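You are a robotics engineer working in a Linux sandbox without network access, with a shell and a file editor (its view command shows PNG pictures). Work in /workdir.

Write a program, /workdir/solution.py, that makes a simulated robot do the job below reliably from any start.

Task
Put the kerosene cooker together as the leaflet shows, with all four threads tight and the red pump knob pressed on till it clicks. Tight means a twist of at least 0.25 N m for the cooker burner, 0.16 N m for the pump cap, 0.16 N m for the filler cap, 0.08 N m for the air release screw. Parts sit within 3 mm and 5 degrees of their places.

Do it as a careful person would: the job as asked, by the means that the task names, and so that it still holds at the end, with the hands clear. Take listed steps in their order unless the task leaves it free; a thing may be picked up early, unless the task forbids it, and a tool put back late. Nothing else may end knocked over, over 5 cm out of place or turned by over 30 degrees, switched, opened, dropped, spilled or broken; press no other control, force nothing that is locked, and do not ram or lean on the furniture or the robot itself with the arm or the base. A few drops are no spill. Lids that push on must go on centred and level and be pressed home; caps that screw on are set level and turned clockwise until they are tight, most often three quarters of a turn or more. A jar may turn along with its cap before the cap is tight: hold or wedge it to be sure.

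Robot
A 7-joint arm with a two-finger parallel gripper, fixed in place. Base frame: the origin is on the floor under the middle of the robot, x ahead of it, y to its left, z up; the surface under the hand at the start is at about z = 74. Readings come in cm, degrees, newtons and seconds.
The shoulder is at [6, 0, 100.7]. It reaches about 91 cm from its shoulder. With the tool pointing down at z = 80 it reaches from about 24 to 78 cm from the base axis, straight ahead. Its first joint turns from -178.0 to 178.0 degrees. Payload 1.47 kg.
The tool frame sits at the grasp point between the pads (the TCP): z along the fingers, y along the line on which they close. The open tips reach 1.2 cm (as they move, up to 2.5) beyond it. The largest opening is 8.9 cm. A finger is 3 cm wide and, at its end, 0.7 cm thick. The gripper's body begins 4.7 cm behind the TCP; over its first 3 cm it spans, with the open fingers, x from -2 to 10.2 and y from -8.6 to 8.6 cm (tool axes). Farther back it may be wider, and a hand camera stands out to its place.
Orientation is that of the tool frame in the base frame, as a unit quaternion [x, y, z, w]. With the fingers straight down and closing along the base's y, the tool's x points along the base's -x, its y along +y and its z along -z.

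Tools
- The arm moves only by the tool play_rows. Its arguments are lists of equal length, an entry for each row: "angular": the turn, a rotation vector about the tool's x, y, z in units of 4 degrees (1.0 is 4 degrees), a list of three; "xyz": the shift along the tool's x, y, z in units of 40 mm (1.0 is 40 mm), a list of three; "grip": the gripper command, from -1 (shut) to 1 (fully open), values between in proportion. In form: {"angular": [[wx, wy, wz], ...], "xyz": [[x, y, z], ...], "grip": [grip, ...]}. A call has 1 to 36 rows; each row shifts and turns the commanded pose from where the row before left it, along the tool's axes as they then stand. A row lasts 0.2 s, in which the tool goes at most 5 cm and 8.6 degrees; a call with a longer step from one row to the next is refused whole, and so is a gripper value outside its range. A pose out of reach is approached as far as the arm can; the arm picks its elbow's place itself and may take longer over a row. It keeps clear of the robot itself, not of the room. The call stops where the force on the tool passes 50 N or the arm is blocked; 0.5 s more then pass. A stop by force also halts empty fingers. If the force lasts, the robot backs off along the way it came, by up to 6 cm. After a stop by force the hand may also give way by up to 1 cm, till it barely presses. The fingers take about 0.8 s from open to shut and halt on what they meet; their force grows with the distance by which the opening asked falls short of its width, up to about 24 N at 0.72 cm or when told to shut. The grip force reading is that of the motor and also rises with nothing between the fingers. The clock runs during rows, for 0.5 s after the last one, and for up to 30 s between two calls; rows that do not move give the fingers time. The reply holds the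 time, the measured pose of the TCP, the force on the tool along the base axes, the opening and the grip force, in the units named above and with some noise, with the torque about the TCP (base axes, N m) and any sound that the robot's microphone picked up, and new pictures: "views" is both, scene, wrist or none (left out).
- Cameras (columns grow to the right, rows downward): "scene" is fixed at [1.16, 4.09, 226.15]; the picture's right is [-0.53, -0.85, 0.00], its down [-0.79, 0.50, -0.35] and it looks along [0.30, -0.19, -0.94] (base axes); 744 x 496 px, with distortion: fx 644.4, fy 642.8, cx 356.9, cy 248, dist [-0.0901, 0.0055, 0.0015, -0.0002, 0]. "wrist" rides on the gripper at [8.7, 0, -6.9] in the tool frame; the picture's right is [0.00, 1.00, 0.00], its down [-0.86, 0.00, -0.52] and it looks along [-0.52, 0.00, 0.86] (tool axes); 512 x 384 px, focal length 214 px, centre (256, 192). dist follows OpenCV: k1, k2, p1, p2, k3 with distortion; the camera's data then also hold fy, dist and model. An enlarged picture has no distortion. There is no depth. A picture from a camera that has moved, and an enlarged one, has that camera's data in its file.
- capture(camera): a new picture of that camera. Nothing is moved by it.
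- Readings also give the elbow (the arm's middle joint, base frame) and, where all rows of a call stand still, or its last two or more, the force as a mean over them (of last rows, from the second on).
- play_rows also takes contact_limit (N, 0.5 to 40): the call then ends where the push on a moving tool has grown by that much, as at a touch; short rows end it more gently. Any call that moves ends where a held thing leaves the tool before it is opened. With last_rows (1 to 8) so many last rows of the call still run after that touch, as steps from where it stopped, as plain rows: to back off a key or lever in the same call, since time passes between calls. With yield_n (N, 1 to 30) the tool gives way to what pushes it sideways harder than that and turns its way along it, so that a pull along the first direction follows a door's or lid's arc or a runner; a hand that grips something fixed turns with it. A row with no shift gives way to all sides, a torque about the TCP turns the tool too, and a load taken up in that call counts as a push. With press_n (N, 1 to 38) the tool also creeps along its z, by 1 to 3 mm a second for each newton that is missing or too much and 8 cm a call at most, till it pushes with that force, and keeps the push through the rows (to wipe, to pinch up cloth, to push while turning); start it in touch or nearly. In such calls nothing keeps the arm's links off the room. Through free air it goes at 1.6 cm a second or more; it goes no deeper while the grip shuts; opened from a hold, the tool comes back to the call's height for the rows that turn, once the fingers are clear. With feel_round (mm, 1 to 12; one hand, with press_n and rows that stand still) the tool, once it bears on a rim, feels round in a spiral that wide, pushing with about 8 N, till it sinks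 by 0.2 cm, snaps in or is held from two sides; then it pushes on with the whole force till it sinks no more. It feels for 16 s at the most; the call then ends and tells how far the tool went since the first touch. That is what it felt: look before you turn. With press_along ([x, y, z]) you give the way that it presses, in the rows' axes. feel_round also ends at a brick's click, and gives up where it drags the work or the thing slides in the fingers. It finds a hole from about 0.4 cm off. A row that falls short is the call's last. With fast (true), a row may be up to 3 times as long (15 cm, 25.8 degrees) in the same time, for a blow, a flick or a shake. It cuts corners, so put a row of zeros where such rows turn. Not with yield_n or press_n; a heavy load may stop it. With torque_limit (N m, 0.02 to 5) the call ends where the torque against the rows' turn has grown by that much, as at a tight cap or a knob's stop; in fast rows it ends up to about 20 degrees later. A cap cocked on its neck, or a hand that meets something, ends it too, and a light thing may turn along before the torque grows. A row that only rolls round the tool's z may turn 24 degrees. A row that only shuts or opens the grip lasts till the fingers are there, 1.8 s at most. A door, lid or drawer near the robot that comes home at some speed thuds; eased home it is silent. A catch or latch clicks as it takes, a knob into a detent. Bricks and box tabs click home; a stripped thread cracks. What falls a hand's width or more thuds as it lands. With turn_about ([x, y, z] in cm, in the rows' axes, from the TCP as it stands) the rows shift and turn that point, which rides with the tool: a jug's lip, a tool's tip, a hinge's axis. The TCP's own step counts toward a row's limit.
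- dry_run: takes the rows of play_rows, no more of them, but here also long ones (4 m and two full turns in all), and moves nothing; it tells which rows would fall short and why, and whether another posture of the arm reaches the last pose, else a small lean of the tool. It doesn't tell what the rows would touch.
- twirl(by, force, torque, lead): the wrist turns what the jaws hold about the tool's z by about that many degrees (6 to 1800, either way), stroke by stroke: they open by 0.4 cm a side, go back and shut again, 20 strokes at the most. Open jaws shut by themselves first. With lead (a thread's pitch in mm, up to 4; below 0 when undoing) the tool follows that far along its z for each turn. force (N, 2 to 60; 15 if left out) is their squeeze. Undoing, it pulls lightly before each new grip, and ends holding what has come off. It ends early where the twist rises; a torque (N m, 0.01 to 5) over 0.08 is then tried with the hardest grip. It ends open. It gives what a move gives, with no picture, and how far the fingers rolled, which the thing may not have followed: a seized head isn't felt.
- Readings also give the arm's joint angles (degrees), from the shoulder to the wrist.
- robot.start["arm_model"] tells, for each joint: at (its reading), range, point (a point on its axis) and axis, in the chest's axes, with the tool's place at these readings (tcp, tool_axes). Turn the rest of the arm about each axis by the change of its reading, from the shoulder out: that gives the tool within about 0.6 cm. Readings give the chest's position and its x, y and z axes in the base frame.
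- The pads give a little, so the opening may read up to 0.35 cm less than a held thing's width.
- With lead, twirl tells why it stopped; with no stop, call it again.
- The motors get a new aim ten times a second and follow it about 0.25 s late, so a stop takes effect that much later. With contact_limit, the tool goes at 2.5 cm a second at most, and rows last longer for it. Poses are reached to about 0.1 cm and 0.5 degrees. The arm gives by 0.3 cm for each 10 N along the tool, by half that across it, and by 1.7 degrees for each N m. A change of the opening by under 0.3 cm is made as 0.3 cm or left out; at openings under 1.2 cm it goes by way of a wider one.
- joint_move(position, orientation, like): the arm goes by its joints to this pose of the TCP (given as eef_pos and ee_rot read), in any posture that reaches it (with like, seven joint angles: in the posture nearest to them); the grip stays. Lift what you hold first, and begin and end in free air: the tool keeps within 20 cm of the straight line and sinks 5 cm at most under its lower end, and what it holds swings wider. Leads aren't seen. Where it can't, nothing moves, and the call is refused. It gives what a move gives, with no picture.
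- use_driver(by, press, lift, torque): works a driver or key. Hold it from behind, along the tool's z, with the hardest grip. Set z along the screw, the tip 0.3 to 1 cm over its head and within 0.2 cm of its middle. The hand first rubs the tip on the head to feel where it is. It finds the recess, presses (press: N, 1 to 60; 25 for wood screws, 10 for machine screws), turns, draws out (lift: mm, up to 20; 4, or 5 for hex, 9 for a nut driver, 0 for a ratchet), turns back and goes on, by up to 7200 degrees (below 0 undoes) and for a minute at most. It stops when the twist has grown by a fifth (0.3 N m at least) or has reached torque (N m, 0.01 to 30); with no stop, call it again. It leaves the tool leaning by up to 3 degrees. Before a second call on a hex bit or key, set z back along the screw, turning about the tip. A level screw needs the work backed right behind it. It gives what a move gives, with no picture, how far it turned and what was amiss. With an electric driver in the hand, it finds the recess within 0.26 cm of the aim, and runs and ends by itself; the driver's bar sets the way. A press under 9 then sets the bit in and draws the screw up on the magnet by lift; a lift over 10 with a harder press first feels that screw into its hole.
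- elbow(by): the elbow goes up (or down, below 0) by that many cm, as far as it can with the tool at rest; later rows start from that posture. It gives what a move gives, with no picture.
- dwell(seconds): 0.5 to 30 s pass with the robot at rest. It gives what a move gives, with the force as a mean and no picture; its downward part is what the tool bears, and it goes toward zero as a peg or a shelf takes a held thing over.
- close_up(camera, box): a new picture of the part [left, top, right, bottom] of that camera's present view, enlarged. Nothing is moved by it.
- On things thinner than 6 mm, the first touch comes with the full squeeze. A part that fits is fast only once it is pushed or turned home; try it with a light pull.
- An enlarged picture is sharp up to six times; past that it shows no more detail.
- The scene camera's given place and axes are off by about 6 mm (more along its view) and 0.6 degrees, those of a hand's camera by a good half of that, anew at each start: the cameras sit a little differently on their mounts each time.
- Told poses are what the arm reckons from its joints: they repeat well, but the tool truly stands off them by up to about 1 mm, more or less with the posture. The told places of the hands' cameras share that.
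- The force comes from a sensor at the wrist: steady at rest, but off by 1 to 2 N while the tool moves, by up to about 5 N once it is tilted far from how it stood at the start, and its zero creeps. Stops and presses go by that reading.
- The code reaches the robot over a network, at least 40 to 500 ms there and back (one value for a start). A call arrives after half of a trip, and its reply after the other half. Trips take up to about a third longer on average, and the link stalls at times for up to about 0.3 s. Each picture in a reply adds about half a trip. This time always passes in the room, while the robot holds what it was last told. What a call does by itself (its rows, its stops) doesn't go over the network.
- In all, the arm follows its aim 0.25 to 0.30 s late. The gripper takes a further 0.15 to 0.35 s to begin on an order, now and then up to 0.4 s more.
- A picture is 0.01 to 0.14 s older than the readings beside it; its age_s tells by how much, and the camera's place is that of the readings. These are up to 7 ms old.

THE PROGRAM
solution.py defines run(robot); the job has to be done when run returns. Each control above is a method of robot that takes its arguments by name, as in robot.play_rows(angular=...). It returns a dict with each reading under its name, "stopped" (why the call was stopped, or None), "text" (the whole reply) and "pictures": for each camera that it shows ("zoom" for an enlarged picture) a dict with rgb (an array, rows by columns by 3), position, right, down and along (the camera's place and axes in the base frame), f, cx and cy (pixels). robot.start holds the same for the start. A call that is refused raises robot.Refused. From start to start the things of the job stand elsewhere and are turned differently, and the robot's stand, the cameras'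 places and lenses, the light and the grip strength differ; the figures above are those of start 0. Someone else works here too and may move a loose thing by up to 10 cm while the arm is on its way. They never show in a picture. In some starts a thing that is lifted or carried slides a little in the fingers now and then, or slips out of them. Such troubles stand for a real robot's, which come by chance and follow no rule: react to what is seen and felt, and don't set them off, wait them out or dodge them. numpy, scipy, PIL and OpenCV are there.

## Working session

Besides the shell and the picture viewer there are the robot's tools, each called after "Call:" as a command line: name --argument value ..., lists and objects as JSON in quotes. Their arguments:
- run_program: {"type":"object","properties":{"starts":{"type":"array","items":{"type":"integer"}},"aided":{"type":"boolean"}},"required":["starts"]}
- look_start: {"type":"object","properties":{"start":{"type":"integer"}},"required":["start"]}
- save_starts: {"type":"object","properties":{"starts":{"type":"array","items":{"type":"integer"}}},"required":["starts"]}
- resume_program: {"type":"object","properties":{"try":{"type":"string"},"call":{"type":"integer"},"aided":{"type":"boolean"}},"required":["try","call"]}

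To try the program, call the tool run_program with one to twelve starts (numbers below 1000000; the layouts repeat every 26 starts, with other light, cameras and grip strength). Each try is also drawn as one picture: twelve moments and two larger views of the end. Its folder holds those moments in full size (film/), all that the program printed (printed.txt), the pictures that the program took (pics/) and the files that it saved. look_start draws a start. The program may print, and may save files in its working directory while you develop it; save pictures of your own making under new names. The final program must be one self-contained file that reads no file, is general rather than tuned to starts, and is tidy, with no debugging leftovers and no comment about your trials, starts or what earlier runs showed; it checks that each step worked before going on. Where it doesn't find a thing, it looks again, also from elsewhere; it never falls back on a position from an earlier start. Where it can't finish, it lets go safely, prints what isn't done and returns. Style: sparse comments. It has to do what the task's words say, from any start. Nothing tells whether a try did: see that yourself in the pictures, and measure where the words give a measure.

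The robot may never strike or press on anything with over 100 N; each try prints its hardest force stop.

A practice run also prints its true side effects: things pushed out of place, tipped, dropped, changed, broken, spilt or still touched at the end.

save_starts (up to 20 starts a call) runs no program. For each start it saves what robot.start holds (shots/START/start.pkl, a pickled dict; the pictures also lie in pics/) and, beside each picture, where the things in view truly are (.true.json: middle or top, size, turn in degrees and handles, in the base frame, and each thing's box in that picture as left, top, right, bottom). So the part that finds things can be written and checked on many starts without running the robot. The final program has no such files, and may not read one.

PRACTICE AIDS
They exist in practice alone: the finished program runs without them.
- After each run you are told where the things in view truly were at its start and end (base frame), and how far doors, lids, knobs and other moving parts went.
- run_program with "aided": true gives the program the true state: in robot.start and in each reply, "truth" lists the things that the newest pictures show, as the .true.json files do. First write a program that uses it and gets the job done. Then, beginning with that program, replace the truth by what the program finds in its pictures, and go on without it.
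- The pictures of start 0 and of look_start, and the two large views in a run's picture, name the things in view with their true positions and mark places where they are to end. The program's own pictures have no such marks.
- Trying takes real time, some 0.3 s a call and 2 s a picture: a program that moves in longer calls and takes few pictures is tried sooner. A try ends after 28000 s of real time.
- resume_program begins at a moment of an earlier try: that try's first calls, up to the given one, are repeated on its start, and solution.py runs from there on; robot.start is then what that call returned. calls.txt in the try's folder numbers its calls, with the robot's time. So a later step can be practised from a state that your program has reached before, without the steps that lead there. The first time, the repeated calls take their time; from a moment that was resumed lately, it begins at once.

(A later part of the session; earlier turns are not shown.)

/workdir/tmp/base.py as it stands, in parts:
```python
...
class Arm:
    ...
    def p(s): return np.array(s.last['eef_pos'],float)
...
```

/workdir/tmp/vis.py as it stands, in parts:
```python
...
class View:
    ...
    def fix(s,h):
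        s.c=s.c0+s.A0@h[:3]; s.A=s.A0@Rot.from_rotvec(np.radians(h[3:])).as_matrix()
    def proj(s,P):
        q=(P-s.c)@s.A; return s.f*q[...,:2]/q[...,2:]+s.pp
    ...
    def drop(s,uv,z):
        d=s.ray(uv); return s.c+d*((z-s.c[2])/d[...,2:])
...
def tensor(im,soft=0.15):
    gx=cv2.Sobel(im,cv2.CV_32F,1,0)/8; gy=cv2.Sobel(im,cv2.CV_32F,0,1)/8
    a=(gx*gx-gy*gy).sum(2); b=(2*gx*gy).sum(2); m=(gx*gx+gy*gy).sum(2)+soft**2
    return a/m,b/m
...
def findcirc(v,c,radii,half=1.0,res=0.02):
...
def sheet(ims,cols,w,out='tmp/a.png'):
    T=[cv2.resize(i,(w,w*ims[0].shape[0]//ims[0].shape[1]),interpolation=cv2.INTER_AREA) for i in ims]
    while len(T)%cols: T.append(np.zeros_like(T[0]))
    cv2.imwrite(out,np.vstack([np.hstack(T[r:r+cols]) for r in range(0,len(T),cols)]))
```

View /workdir/tmp/a.png

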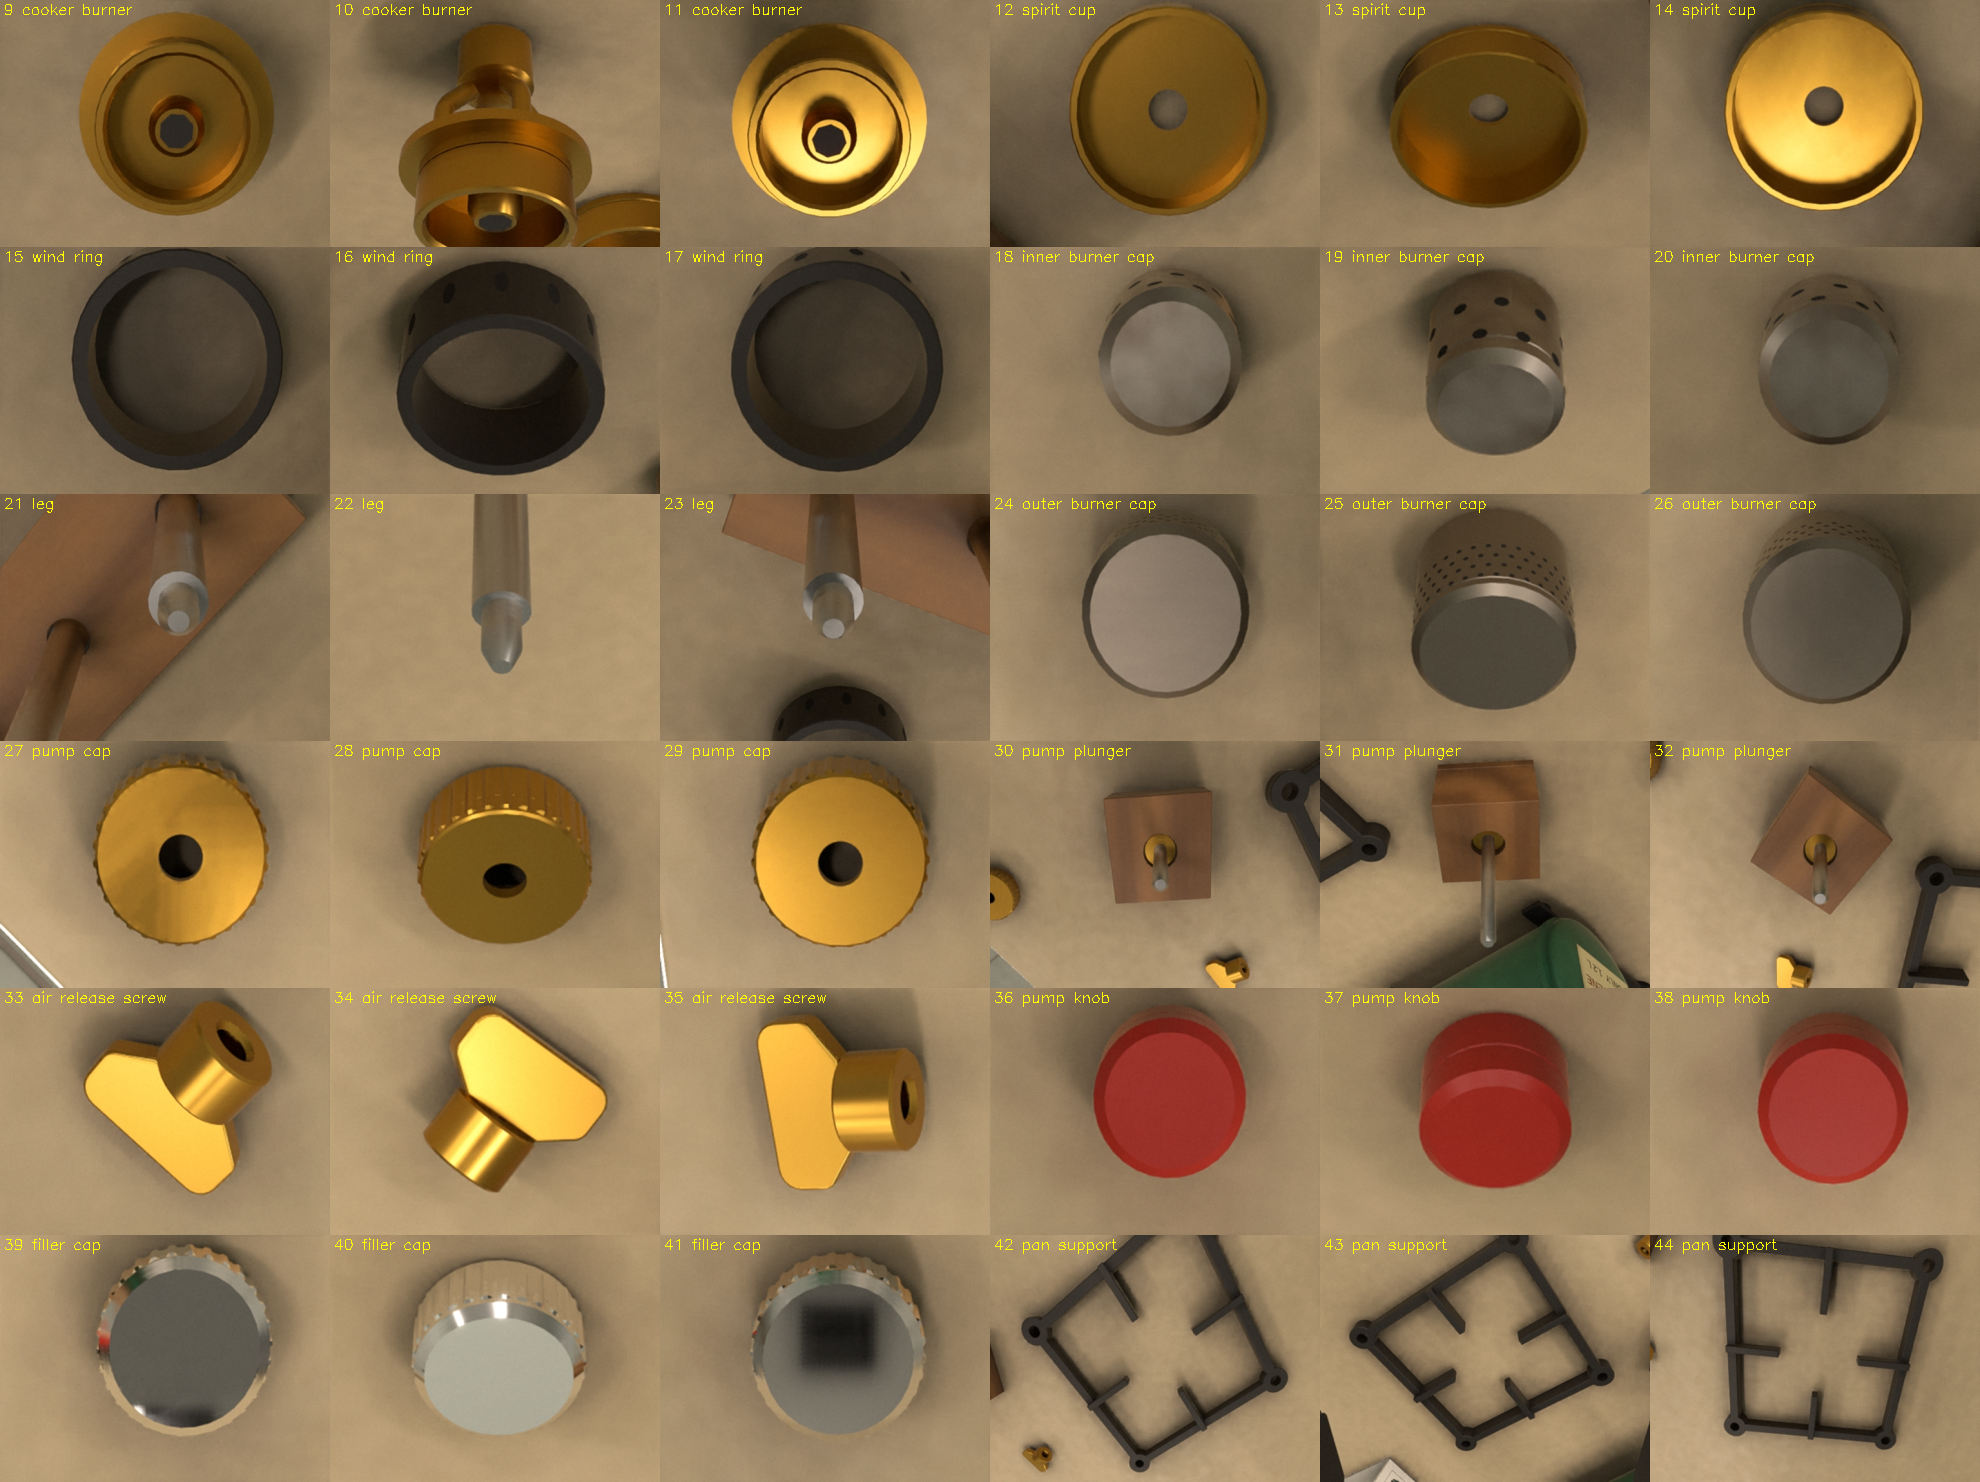

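```bash
cd /workdir; cat > tmp/meas2.py <<'E'
import sys,pickle,glob; sys.path.insert(0,'tmp')
from vis import *
from scipy import ndimage as ndi
L=pickle.load(open('runs/007_start4/log.pkl','rb'))
h=np.array([-0.083,0.099,0.478,-0.005,-0.336,-0.045])
def rz(vs,c,rmax,z0,z1,name,front=False):
    rs=np.arange(0.1,rmax,0.01); zs=np.arange(z0,z1,0.02); t=np.arange(90)*2*np.pi/90
    tot=[]
    for v in vs:
        a,b=tensor(v.img,0.12)
        P=np.stack(np.broadcast_arrays(c[0]+rs[None,:,None]*np.cos(t),c[1]+rs[None,:,None]*np.sin(t),74+zs[:,None,None]+0*rs[None,:,None]+0*t),-1)
        uv=v.proj(P); d=v.proj(P+0.01*np.stack([-np.sin(t),np.cos(t),0*t],-1))-uv; an=2*np.arctan2(d[...,1],d[...,0])
        m=uv.reshape(len(zs),-1,2).astype(np.float32)
        s=-(cv2.remap(a,m[...,0],m[...,1],1).reshape(an.shape)*np.cos(an)+cv2.remap(b,m[...,0],m[...,1],1).reshape(an.shape)*np.sin(an))
        tot.append(s.mean(-1))
    S=ndi.gaussian_filter(np.mean(tot,0),1.0); pk=(S==ndi.maximum_filter(S,(13,7)))&(S>0.28)
    print(name,np.round(c[:2],2),sorted([(round(float(rs[j]),2),round(float(zs[i]),2),round(float(S[i,j]),2)) for i,j in zip(*np.nonzero(pk))],key=lambda x:-x[2])[:11])
if __name__=='__main__':
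  for n,c,z,rr,rmax,z0,z1 in (('cooker burner',[63.7,37.2],5.8,(.3,.7),3.2,-.3,6.2),('spirit cup',[51.7,44.7],1.4,(2.6,2.8),3,-.3,1.8),('wind ring',[38.3,31.7],2.6,(2.7,2.9),3,-.3,3),('inner burner cap',[30.2,31.3],2.5,(.9,1.1),1.5,-.3,2.8),('outer burner cap',[33.8,-3],3.2,(1.6,1.8),2.2,-.3,3.5),('leg',[49.4,36.1],14.7,(.15,.25),.9,12,15),('pump cap',[28.8,-21.5],1.5,(.3,.5),1.9,-.3,1.8),('pump plunger',[39.8,-25.6],10.4,(.15,.35),1.3,2,10.8),('pump knob',[32.5,-43.6],1.9,(1.0,1.15),1.6,-.3,2.2),('filler cap',[40.1,-55.8],1.6,(1.25,1.45),1.9,-.3,1.9)):
    vs=[View(l[3]) for l in L if l[0]==n]
    for v in vs: v.fix(h)
    f=[max(findcirc(v,np.r_[c,74+z],np.arange(*rr,.02),half=.35,res=0.01),key=lambda x:x[0]) for v in vs]
    print('   ',[(round(float(s),2),round(float(r),2),np.round(p[:2]-c,2).tolist()) for s,r,p in f])
    rz(vs,np.median([p for _,_,p in f],0),rmax,z0,z1,n)
E
python3 tmp/meas2.py
```

```text
    [(0.97, 0.6, [0.09, 0.14]), (0.74, 0.52, [0.22, -0.11]), (0.99, 0.6, [0.14, 0.13])]
cooker burner [63.84 37.33] [(0.47, 5.7, 0.87), (0.6, 5.68, 0.86), (2.9, 4.36, 0.77), (2.05, 5.88, 0.77), (1.97, 5.72, 0.73), (2.26, 5.88, 0.68), (0.82, 5.14, 0.67), (0.52, 6.1, 0.59), (0.55, 5.24, 0.58), (0.57, 6.14, 0.57), (0.77, 5.52, 0.53)]
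    [(0.9, 2.7, [0.15, 0.06]), (0.85, 2.68, [0.15, 0.05]), (0.96, 2.66, [0.13, 0.07])]
spirit cup [51.85 44.76] [(2.69, 1.4, 0.94), (0.54, 0.28, 0.91), (2.49, 1.44, 0.75), (2.65, 0.9, 0.57), (2.6, -0.16, 0.55), (2.75, 0.54, 0.55), (2.54, -0.26, 0.54), (2.49, 0.34, 0.46), (2.22, 0.66, 0.33), (2.27, 0.2, 0.31), (2.34, 0.86, 0.31)]
    [(0.96, 2.78, [0.02, 0.09]), (0.82, 2.78, [0.08, 0.07]), (0.96, 2.78, [0.01, 0.1])]
wind ring [38.32 31.79] [(2.78, 2.56, 0.92), (2.37, 2.6, 0.75), (2.39, 0.18, 0.46), (2.96, 1.96, 0.36), (2.79, 0.04, 0.34), (2.74, -0.22, 0.33), (2.55, -0.3, 0.31), (2.6, -0.3, 0.3)]
    [(0.94, 1.0, [0.04, 0.05]), (0.64, 1.0, [0.08, 0.07]), (0.65, 1.0, [0.04, 0.05])]
inner burner cap [30.24 31.35] [(1.2, 2.28, 0.67), (1.0, 2.5, 0.66), (1.16, 1.88, 0.33), (1.19, -0.02, 0.3)]
    [(0.98, 1.7, [0.06, 0.03]), (0.73, 1.7, [0.08, -0.05]), (0.84, 1.7, [0.08, 0.03])]
outer burner cap [33.88 -2.97] [(1.7, 3.14, 0.83), (1.9, 2.92, 0.78), (1.87, -0.16, 0.3), (2.07, 2.24, 0.29)]
    [(0.88, 0.19, [0.1, 0.02]), (0.62, 0.19, [0.09, 0.1]), (0.93, 0.19, [0.07, 0.04])]
leg [49.49 36.14] [(0.2, 14.74, 0.7), (0.6, 13.44, 0.6), (0.39, 13.44, 0.37), (0.41, 14.3, 0.34)]
    [(0.99, 0.4, [0.05, -0.04]), (0.97, 0.42, [0.01, -0.13]), (0.99, 0.42, [0.06, -0.04])]
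pump cap [ 28.85 -21.54] [(0.41, 1.4, 0.92), (1.56, 1.4, 0.81), (1.64, 1.22, 0.57), (1.73, 0.88, 0.38), (1.63, -0.14, 0.36), (1.82, 0.3, 0.33)]
    [(0.78, 0.21, [0.04, 0.02]), (0.54, 0.21, [0.09, 0.03]), (0.9, 0.23, [0.06, 0.0])]
pump plunger [ 39.86 -25.58] [(0.95, 3.96, 0.77), (0.21, 10.42, 0.77), (0.84, 3.78, 0.66), (0.32, 3.48, 0.46), (0.36, 10.22, 0.46), (0.13, 10.18, 0.39)]
    [(0.76, 1.1, [0.05, -0.06]), (0.63, 1.1, [0.1, -0.06]), (0.9, 1.1, [0.06, -0.04])]
pump knob [ 32.56 -43.66] [(1.3, 1.7, 0.87), (1.1, 1.92, 0.65), (1.31, 0.08, 0.43), (1.33, 1.1, 0.38)]
    [(0.84, 1.39, [0.01, -0.13]), (0.78, 1.39, [0.07, -0.11]), (0.8, 1.41, [0.04, -0.13])]
filler cap [ 40.14 -55.93] [(1.39, 1.64, 0.78), (1.6, 1.42, 0.52), (1.65, 1.28, 0.47), (1.66, 0.2, 0.41), (1.8, 0.42, 0.33)]
```

```bash
cd /workdir
cat > tmp/meas3.py <<'E'
import sys,pickle,glob; sys.path.insert(0,'tmp')
from vis import *
L=pickle.load(open('runs/007_start4/log.pkl','rb')); L6=pickle.load(open('runs/006_start4/log.pkl','rb')); L5=pickle.load(open('runs/005_start1/log.pkl','rb'))
h=np.array([-0.083,0.099,0.478,-0.005,-0.336,-0.045])
def plane(v,o,ex,ey,half,grid,n=480,gain=1.0):
    g=(np.arange(n)-n/2)*2*half/n
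    P=np.array(o)+g[None,:,None]*np.array(ex)-g[:,None,None]*np.array(ey); uv=v.proj(P).astype(np.float32)
    im=np.clip(cv2.remap(v.rgb[:,:,::-1],uv[...,0],uv[...,1],1)*gain,0,255).astype(np.uint8); ov=im.copy()
    for t in np.arange(-int(half/grid),int(half/grid)+1)*grid:
        k=int(round(t/2/half*n+n/2)); col=(0,0,255) if t==0 else (255,255,0)
        cv2.line(ov,(k,0),(k,n),col,1); cv2.line(ov,(0,k),(n,k),col,1)
    return cv2.addWeighted(im,.7,ov,.3,0)
def V(l): v=View(l[3]); v.fix(h); return v
if __name__=='__main__':
    ims=[]
    R=Rot.from_euler('z',178,degrees=True).as_matrix()
    for i,z in((42,1.2),(43,1.2),(44,2.0)): ims.append(plane(V(L[i]),[54.65,-35.55,74+z],R[:,0],R[:,1],9.5,1,640,1.8))
    for i in (33,34,35):
        d=np.array([1,0,0.]); 
        R=Rot.from_euler('z',-90,degrees=True).as_matrix()@Rot.from_euler('x',112,degrees=True).as_matrix()
        ims.append(plane(V(L[i]),np.array([38.35,-36.25,74.72])+0.3*R[:,1],R[:,0],R[:,2],2.2,.5,640))
    sheet(ims,3,640)
E
python3 tmp/meas3.py
```

```text
(no output)
```

View /workdir/tmp/a.png

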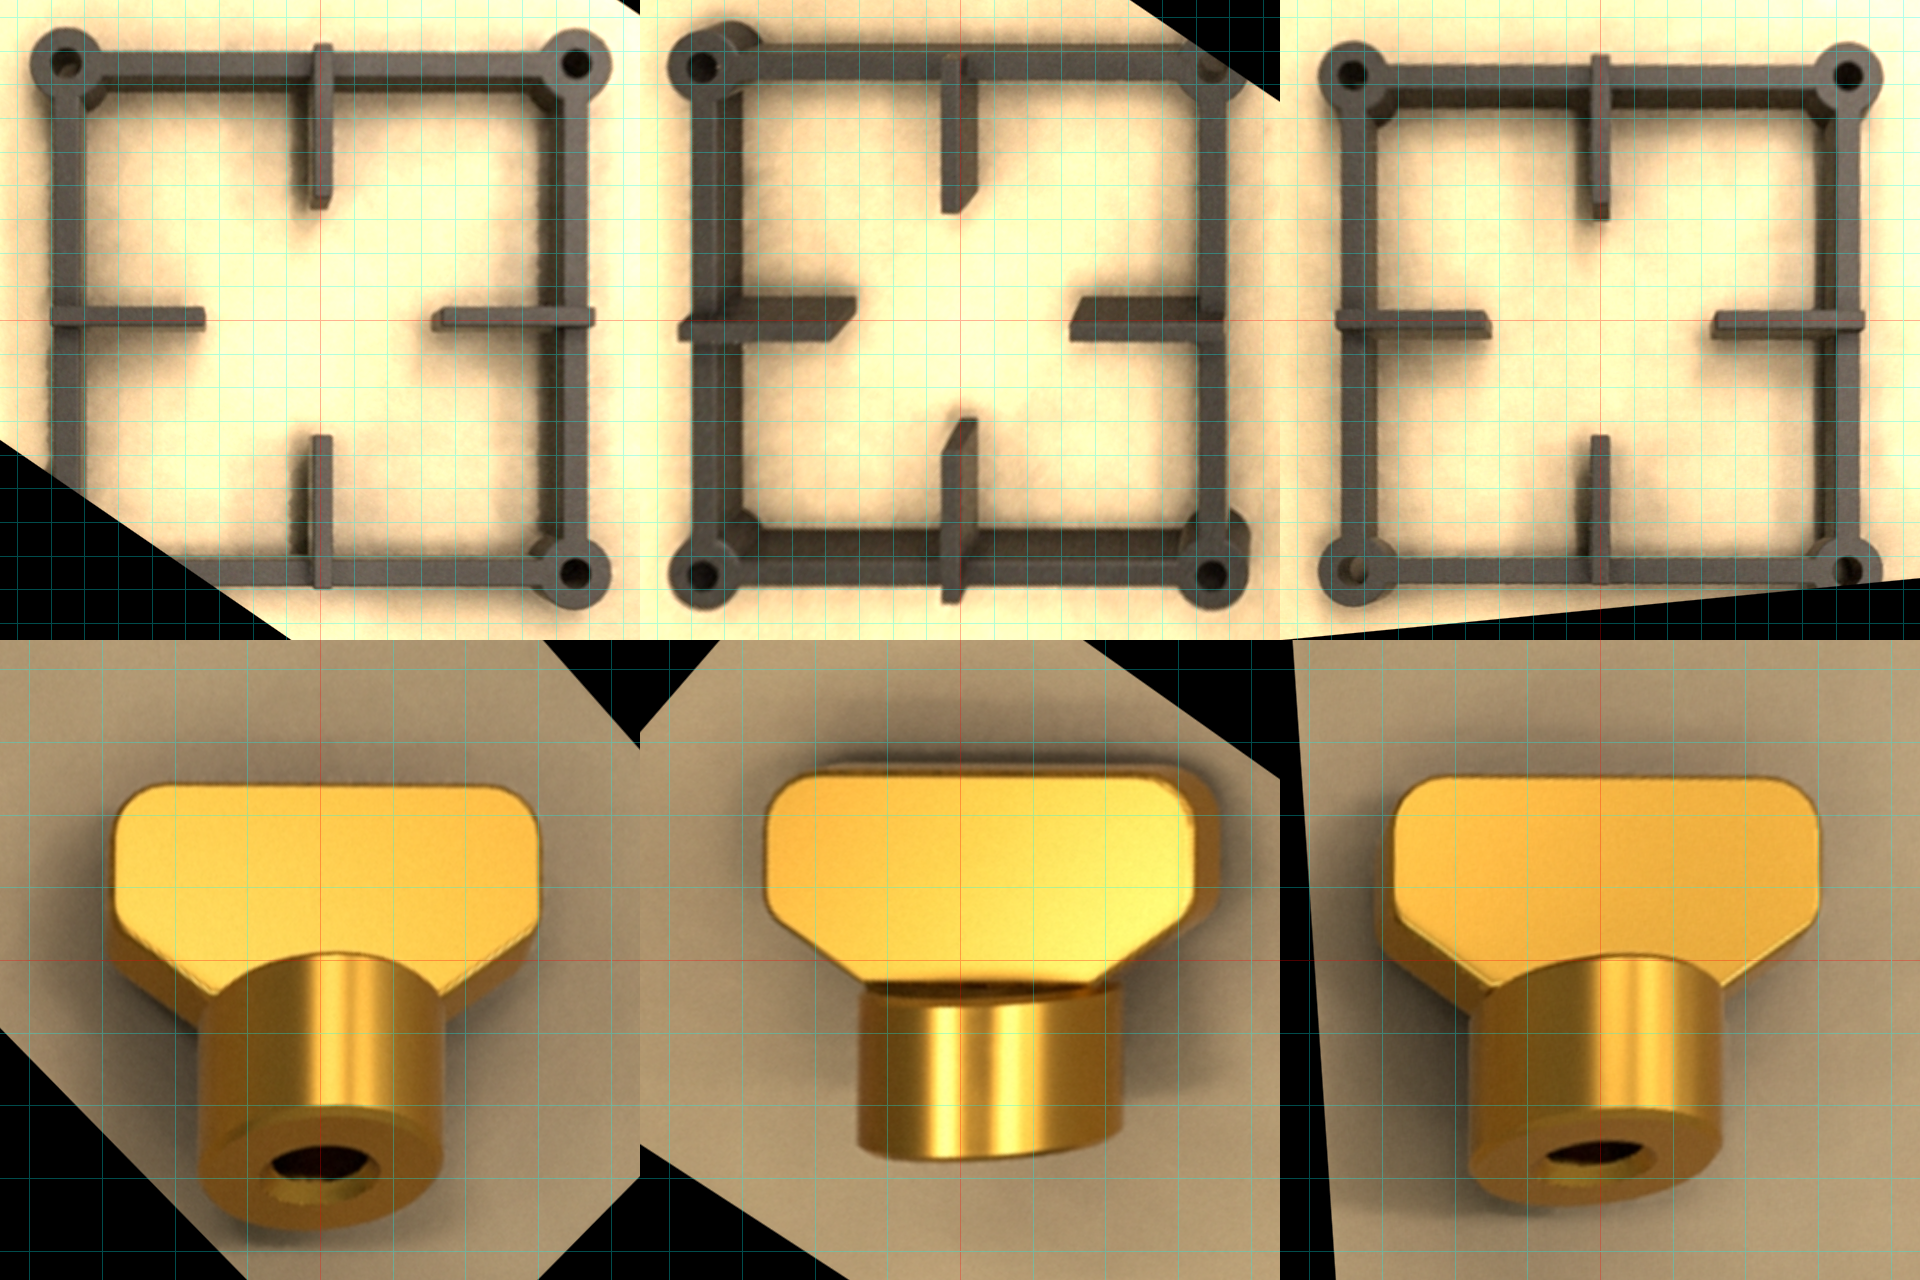

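```bash
cd /workdir
cat > tmp/meas4.py <<'E'
import sys; sys.path.insert(0,'tmp')
from meas3 import *
ims=[]
R=Rot.from_euler('z',-85.35,degrees=True).as_matrix(); o=np.array([49.1,-1.7,74])+Rot.from_euler('z',-85,degrees=True).as_matrix()@[-6.78,.14,0]
al=[l for l in L6 if l[0]=='all']
ims.append(plane(V(al[0]),o+R@[7,0,0]+[0,0,1.0],R[:,0],R[:,1],17,2,640,1.5))
ims.append(plane(V(al[5]),o+R@[7,0,0]+[0,0,5.5],R[:,0],R[:,1],17,2,640,1.5))
ims.append(plane(V(al[2]),o+R@[7,0,0]+[0,0,5.5],R[:,1],[0,0,1],12,2,640,1.5)*0+plane(V(al[6]),o+R@[17.2,0,0]+[0,0,6],R[:,1],[0,0,1],12,2,640,1.5))
r=[l for l in L6 if l[0]=='riser']
ims.append(plane(V(r[0]),o+[0,0,5.6],R[:,0],R[:,1],2.5,.5,640))
ims.append(plane(V(r[2]),o+[0,0,5.6],R[:,0],R[:,1],2.5,.5,640))
# fingers
import json
def load(f):
    d=json.load(open(f+'.json')); d['rgb']=cv2.imread(f+'.png')[:,:,::-1].copy(); return d
v=V(al[0]); p,Rt=al[0][1],al[0][2]
ims.append(plane(v,p+Rt@[0,4.45,0],Rt[:,0],-Rt[:,2],5,1,640,3))
sheet(ims,3,640)
E
python3 tmp/meas4.py
```

```text
(no output)
```

View /workdir/tmp/a.png

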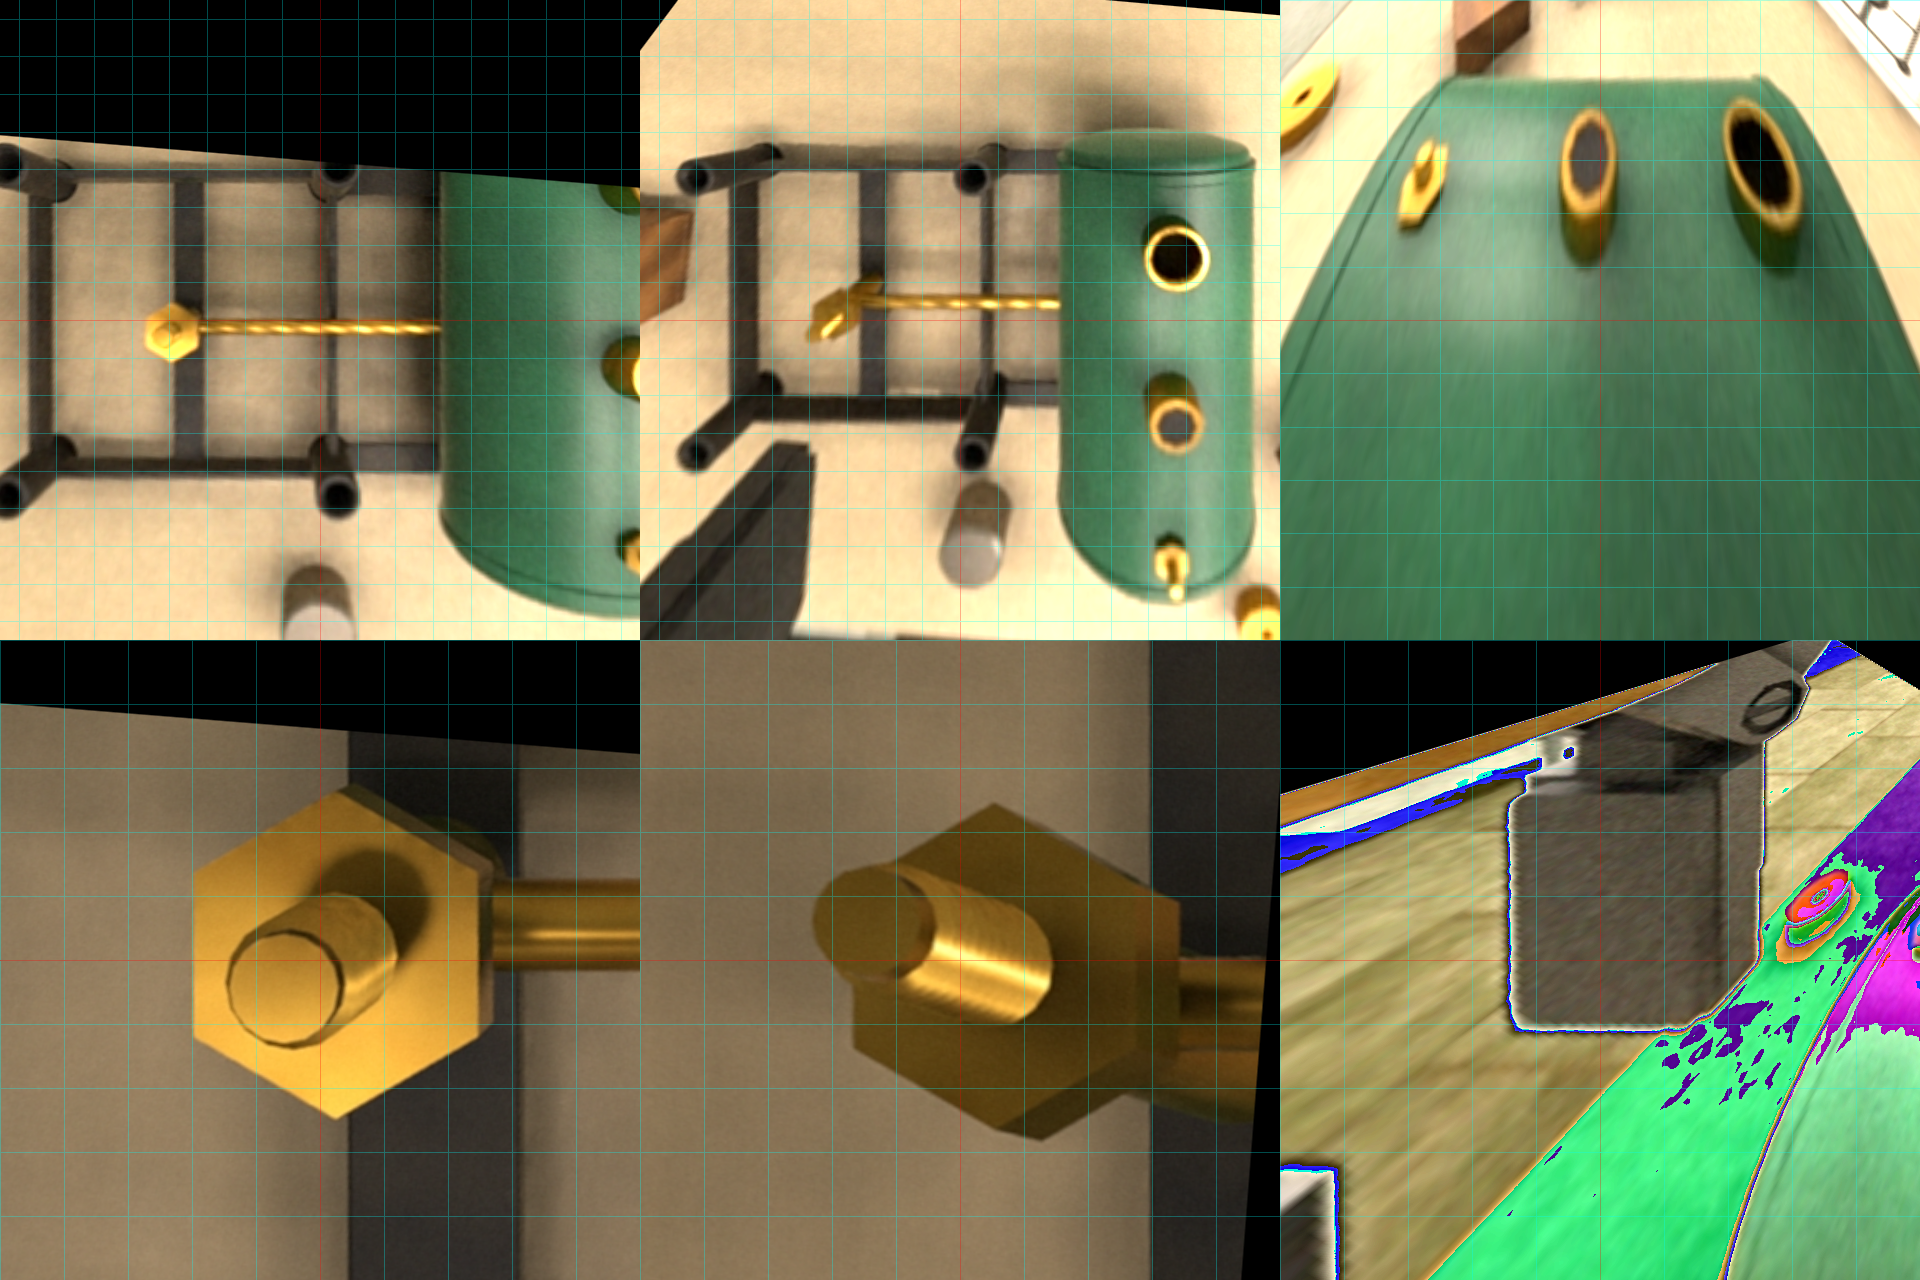

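```bash
cd /workdir
cat > tmp/meas5.py <<'E'
import sys,pickle,json; sys.path.insert(0,'tmp')
from vis import *
C={1:[(294,21),(482,41),(461,149),(294,130)],0:[(341,55),(513,103),(475,205),(325,160)],2:[(389,43),(547,109),(484,250),(340,163)],7:[(469,11),(646,146),(553,240),(410,120)],3:[(342,62),(534,74),(517,189),(343,180)],5:[(329,42),(491,120),(440,216),(305,143)],6:[(127,152),(245,65),(306,168),(218,272)]}
TB={1:[(122,34),(607,71),(607,344),(71,297)],0:[(198,47),(651,140),(630,399),(110,279)],3:[(190,24),(655,161),(601,436),(65,250)],5:[(216,38),(653,210),(560,480),(72,247)]}
for s,c in C.items():
    p=pickle.load(open(f'shots/{s}/start.pkl','rb'))['pictures']['scene']; v=View(p)
    K=np.array([[p['f'],0,p['cx']],[0,p['fy'],p['cy']],[0,0,1]])
    und=lambda c: cv2.undistortPoints(np.array(c,float)[:,None],K,p['dist'])[:,0]*p['f']+v.pp
    u=und(c)
    def P(x):
        R=Rot.from_euler('z',x[2],degrees=True).as_matrix(); t=np.array([np.sin(x[5]),0,np.cos(x[5])])*x[4]; w=np.array([0,x[3]/2,0])
        return np.array([t+w,t-w,-w,w])@R.T+[x[0],x[1],74.2]
    m=v.drop(u[2:],74.2).mean(0)
    r=least_squares(lambda x:(v.proj(P(x))-u).ravel(),[m[0],m[1],np.degrees(np.arctan2(m[1],m[0])),40,30,.6]); x=r.x
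    print(s,np.round(x[:5],1),round(np.degrees(x[5])),'rms',round(np.sqrt(np.mean(r.fun**2)),1),'top z',round(P(x)[0,2],1))
    if s in TB:
        T=v.drop(und(TB[s]),74); c0=T.mean(0); ey=T[0]+T[3]-T[1]-T[2]; ey/=np.linalg.norm(ey); ex=np.array([ey[1],-ey[0],0])
        print('   table',np.round(np.linalg.norm(T-np.roll(T,1,0),axis=1),1),np.round(c0,1),round(np.degrees(np.arctan2(ex[1],ex[0])),1),'leaflet in table',np.round([(P(x)[2:].mean(0)-c0)@e for e in (ex,ey)],1))
E
python3 tmp/meas5.py
```

```text
1 [ 88.1 -11.   -1.5  42.6  29. ] 34 rms 0.3 top z 98.1
   table [ 72.1 130.4  72.3 129.2] [77.4 -5.2 74. ] 0.3 leaflet in table [10.7 -5.9]
0 [ 59.2 -45.5 -50.8  41.5  30.6] 28 rms 0.6 top z 101.1
   table [ 72.7 131.   72.1 130. ] [ 54.8 -40.6  74. ] -45.5 leaflet in table [ 6.6 -0.3]
2 [60.  48.5 46.2 40.8 28.8] 30 rms 1.1 top z 99.3
7 [71.2 46.4 44.8 42.  29.7] 29 rms 0.4 top z 100.3
3 [64.5 49.  61.  43.2 28.6] 41 rms 1.2 top z 95.9
   table [ 71.7 129.9  71.4 129.9] [49.2 51.  74. ] 44.7 leaflet in table [  9.5 -12.2]
5 [47.3 63.9 39.4 41.  29.5] 30 rms 1.5 top z 99.7
   table [ 70.6 127.3  72.  128.3] [41.3 51.4 74. ] 45.3 leaflet in table [13.1  4.5]
6 [72.  -8.4 10.8 41.4 30. ] 30 rms 0.5 top z 100.2
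```

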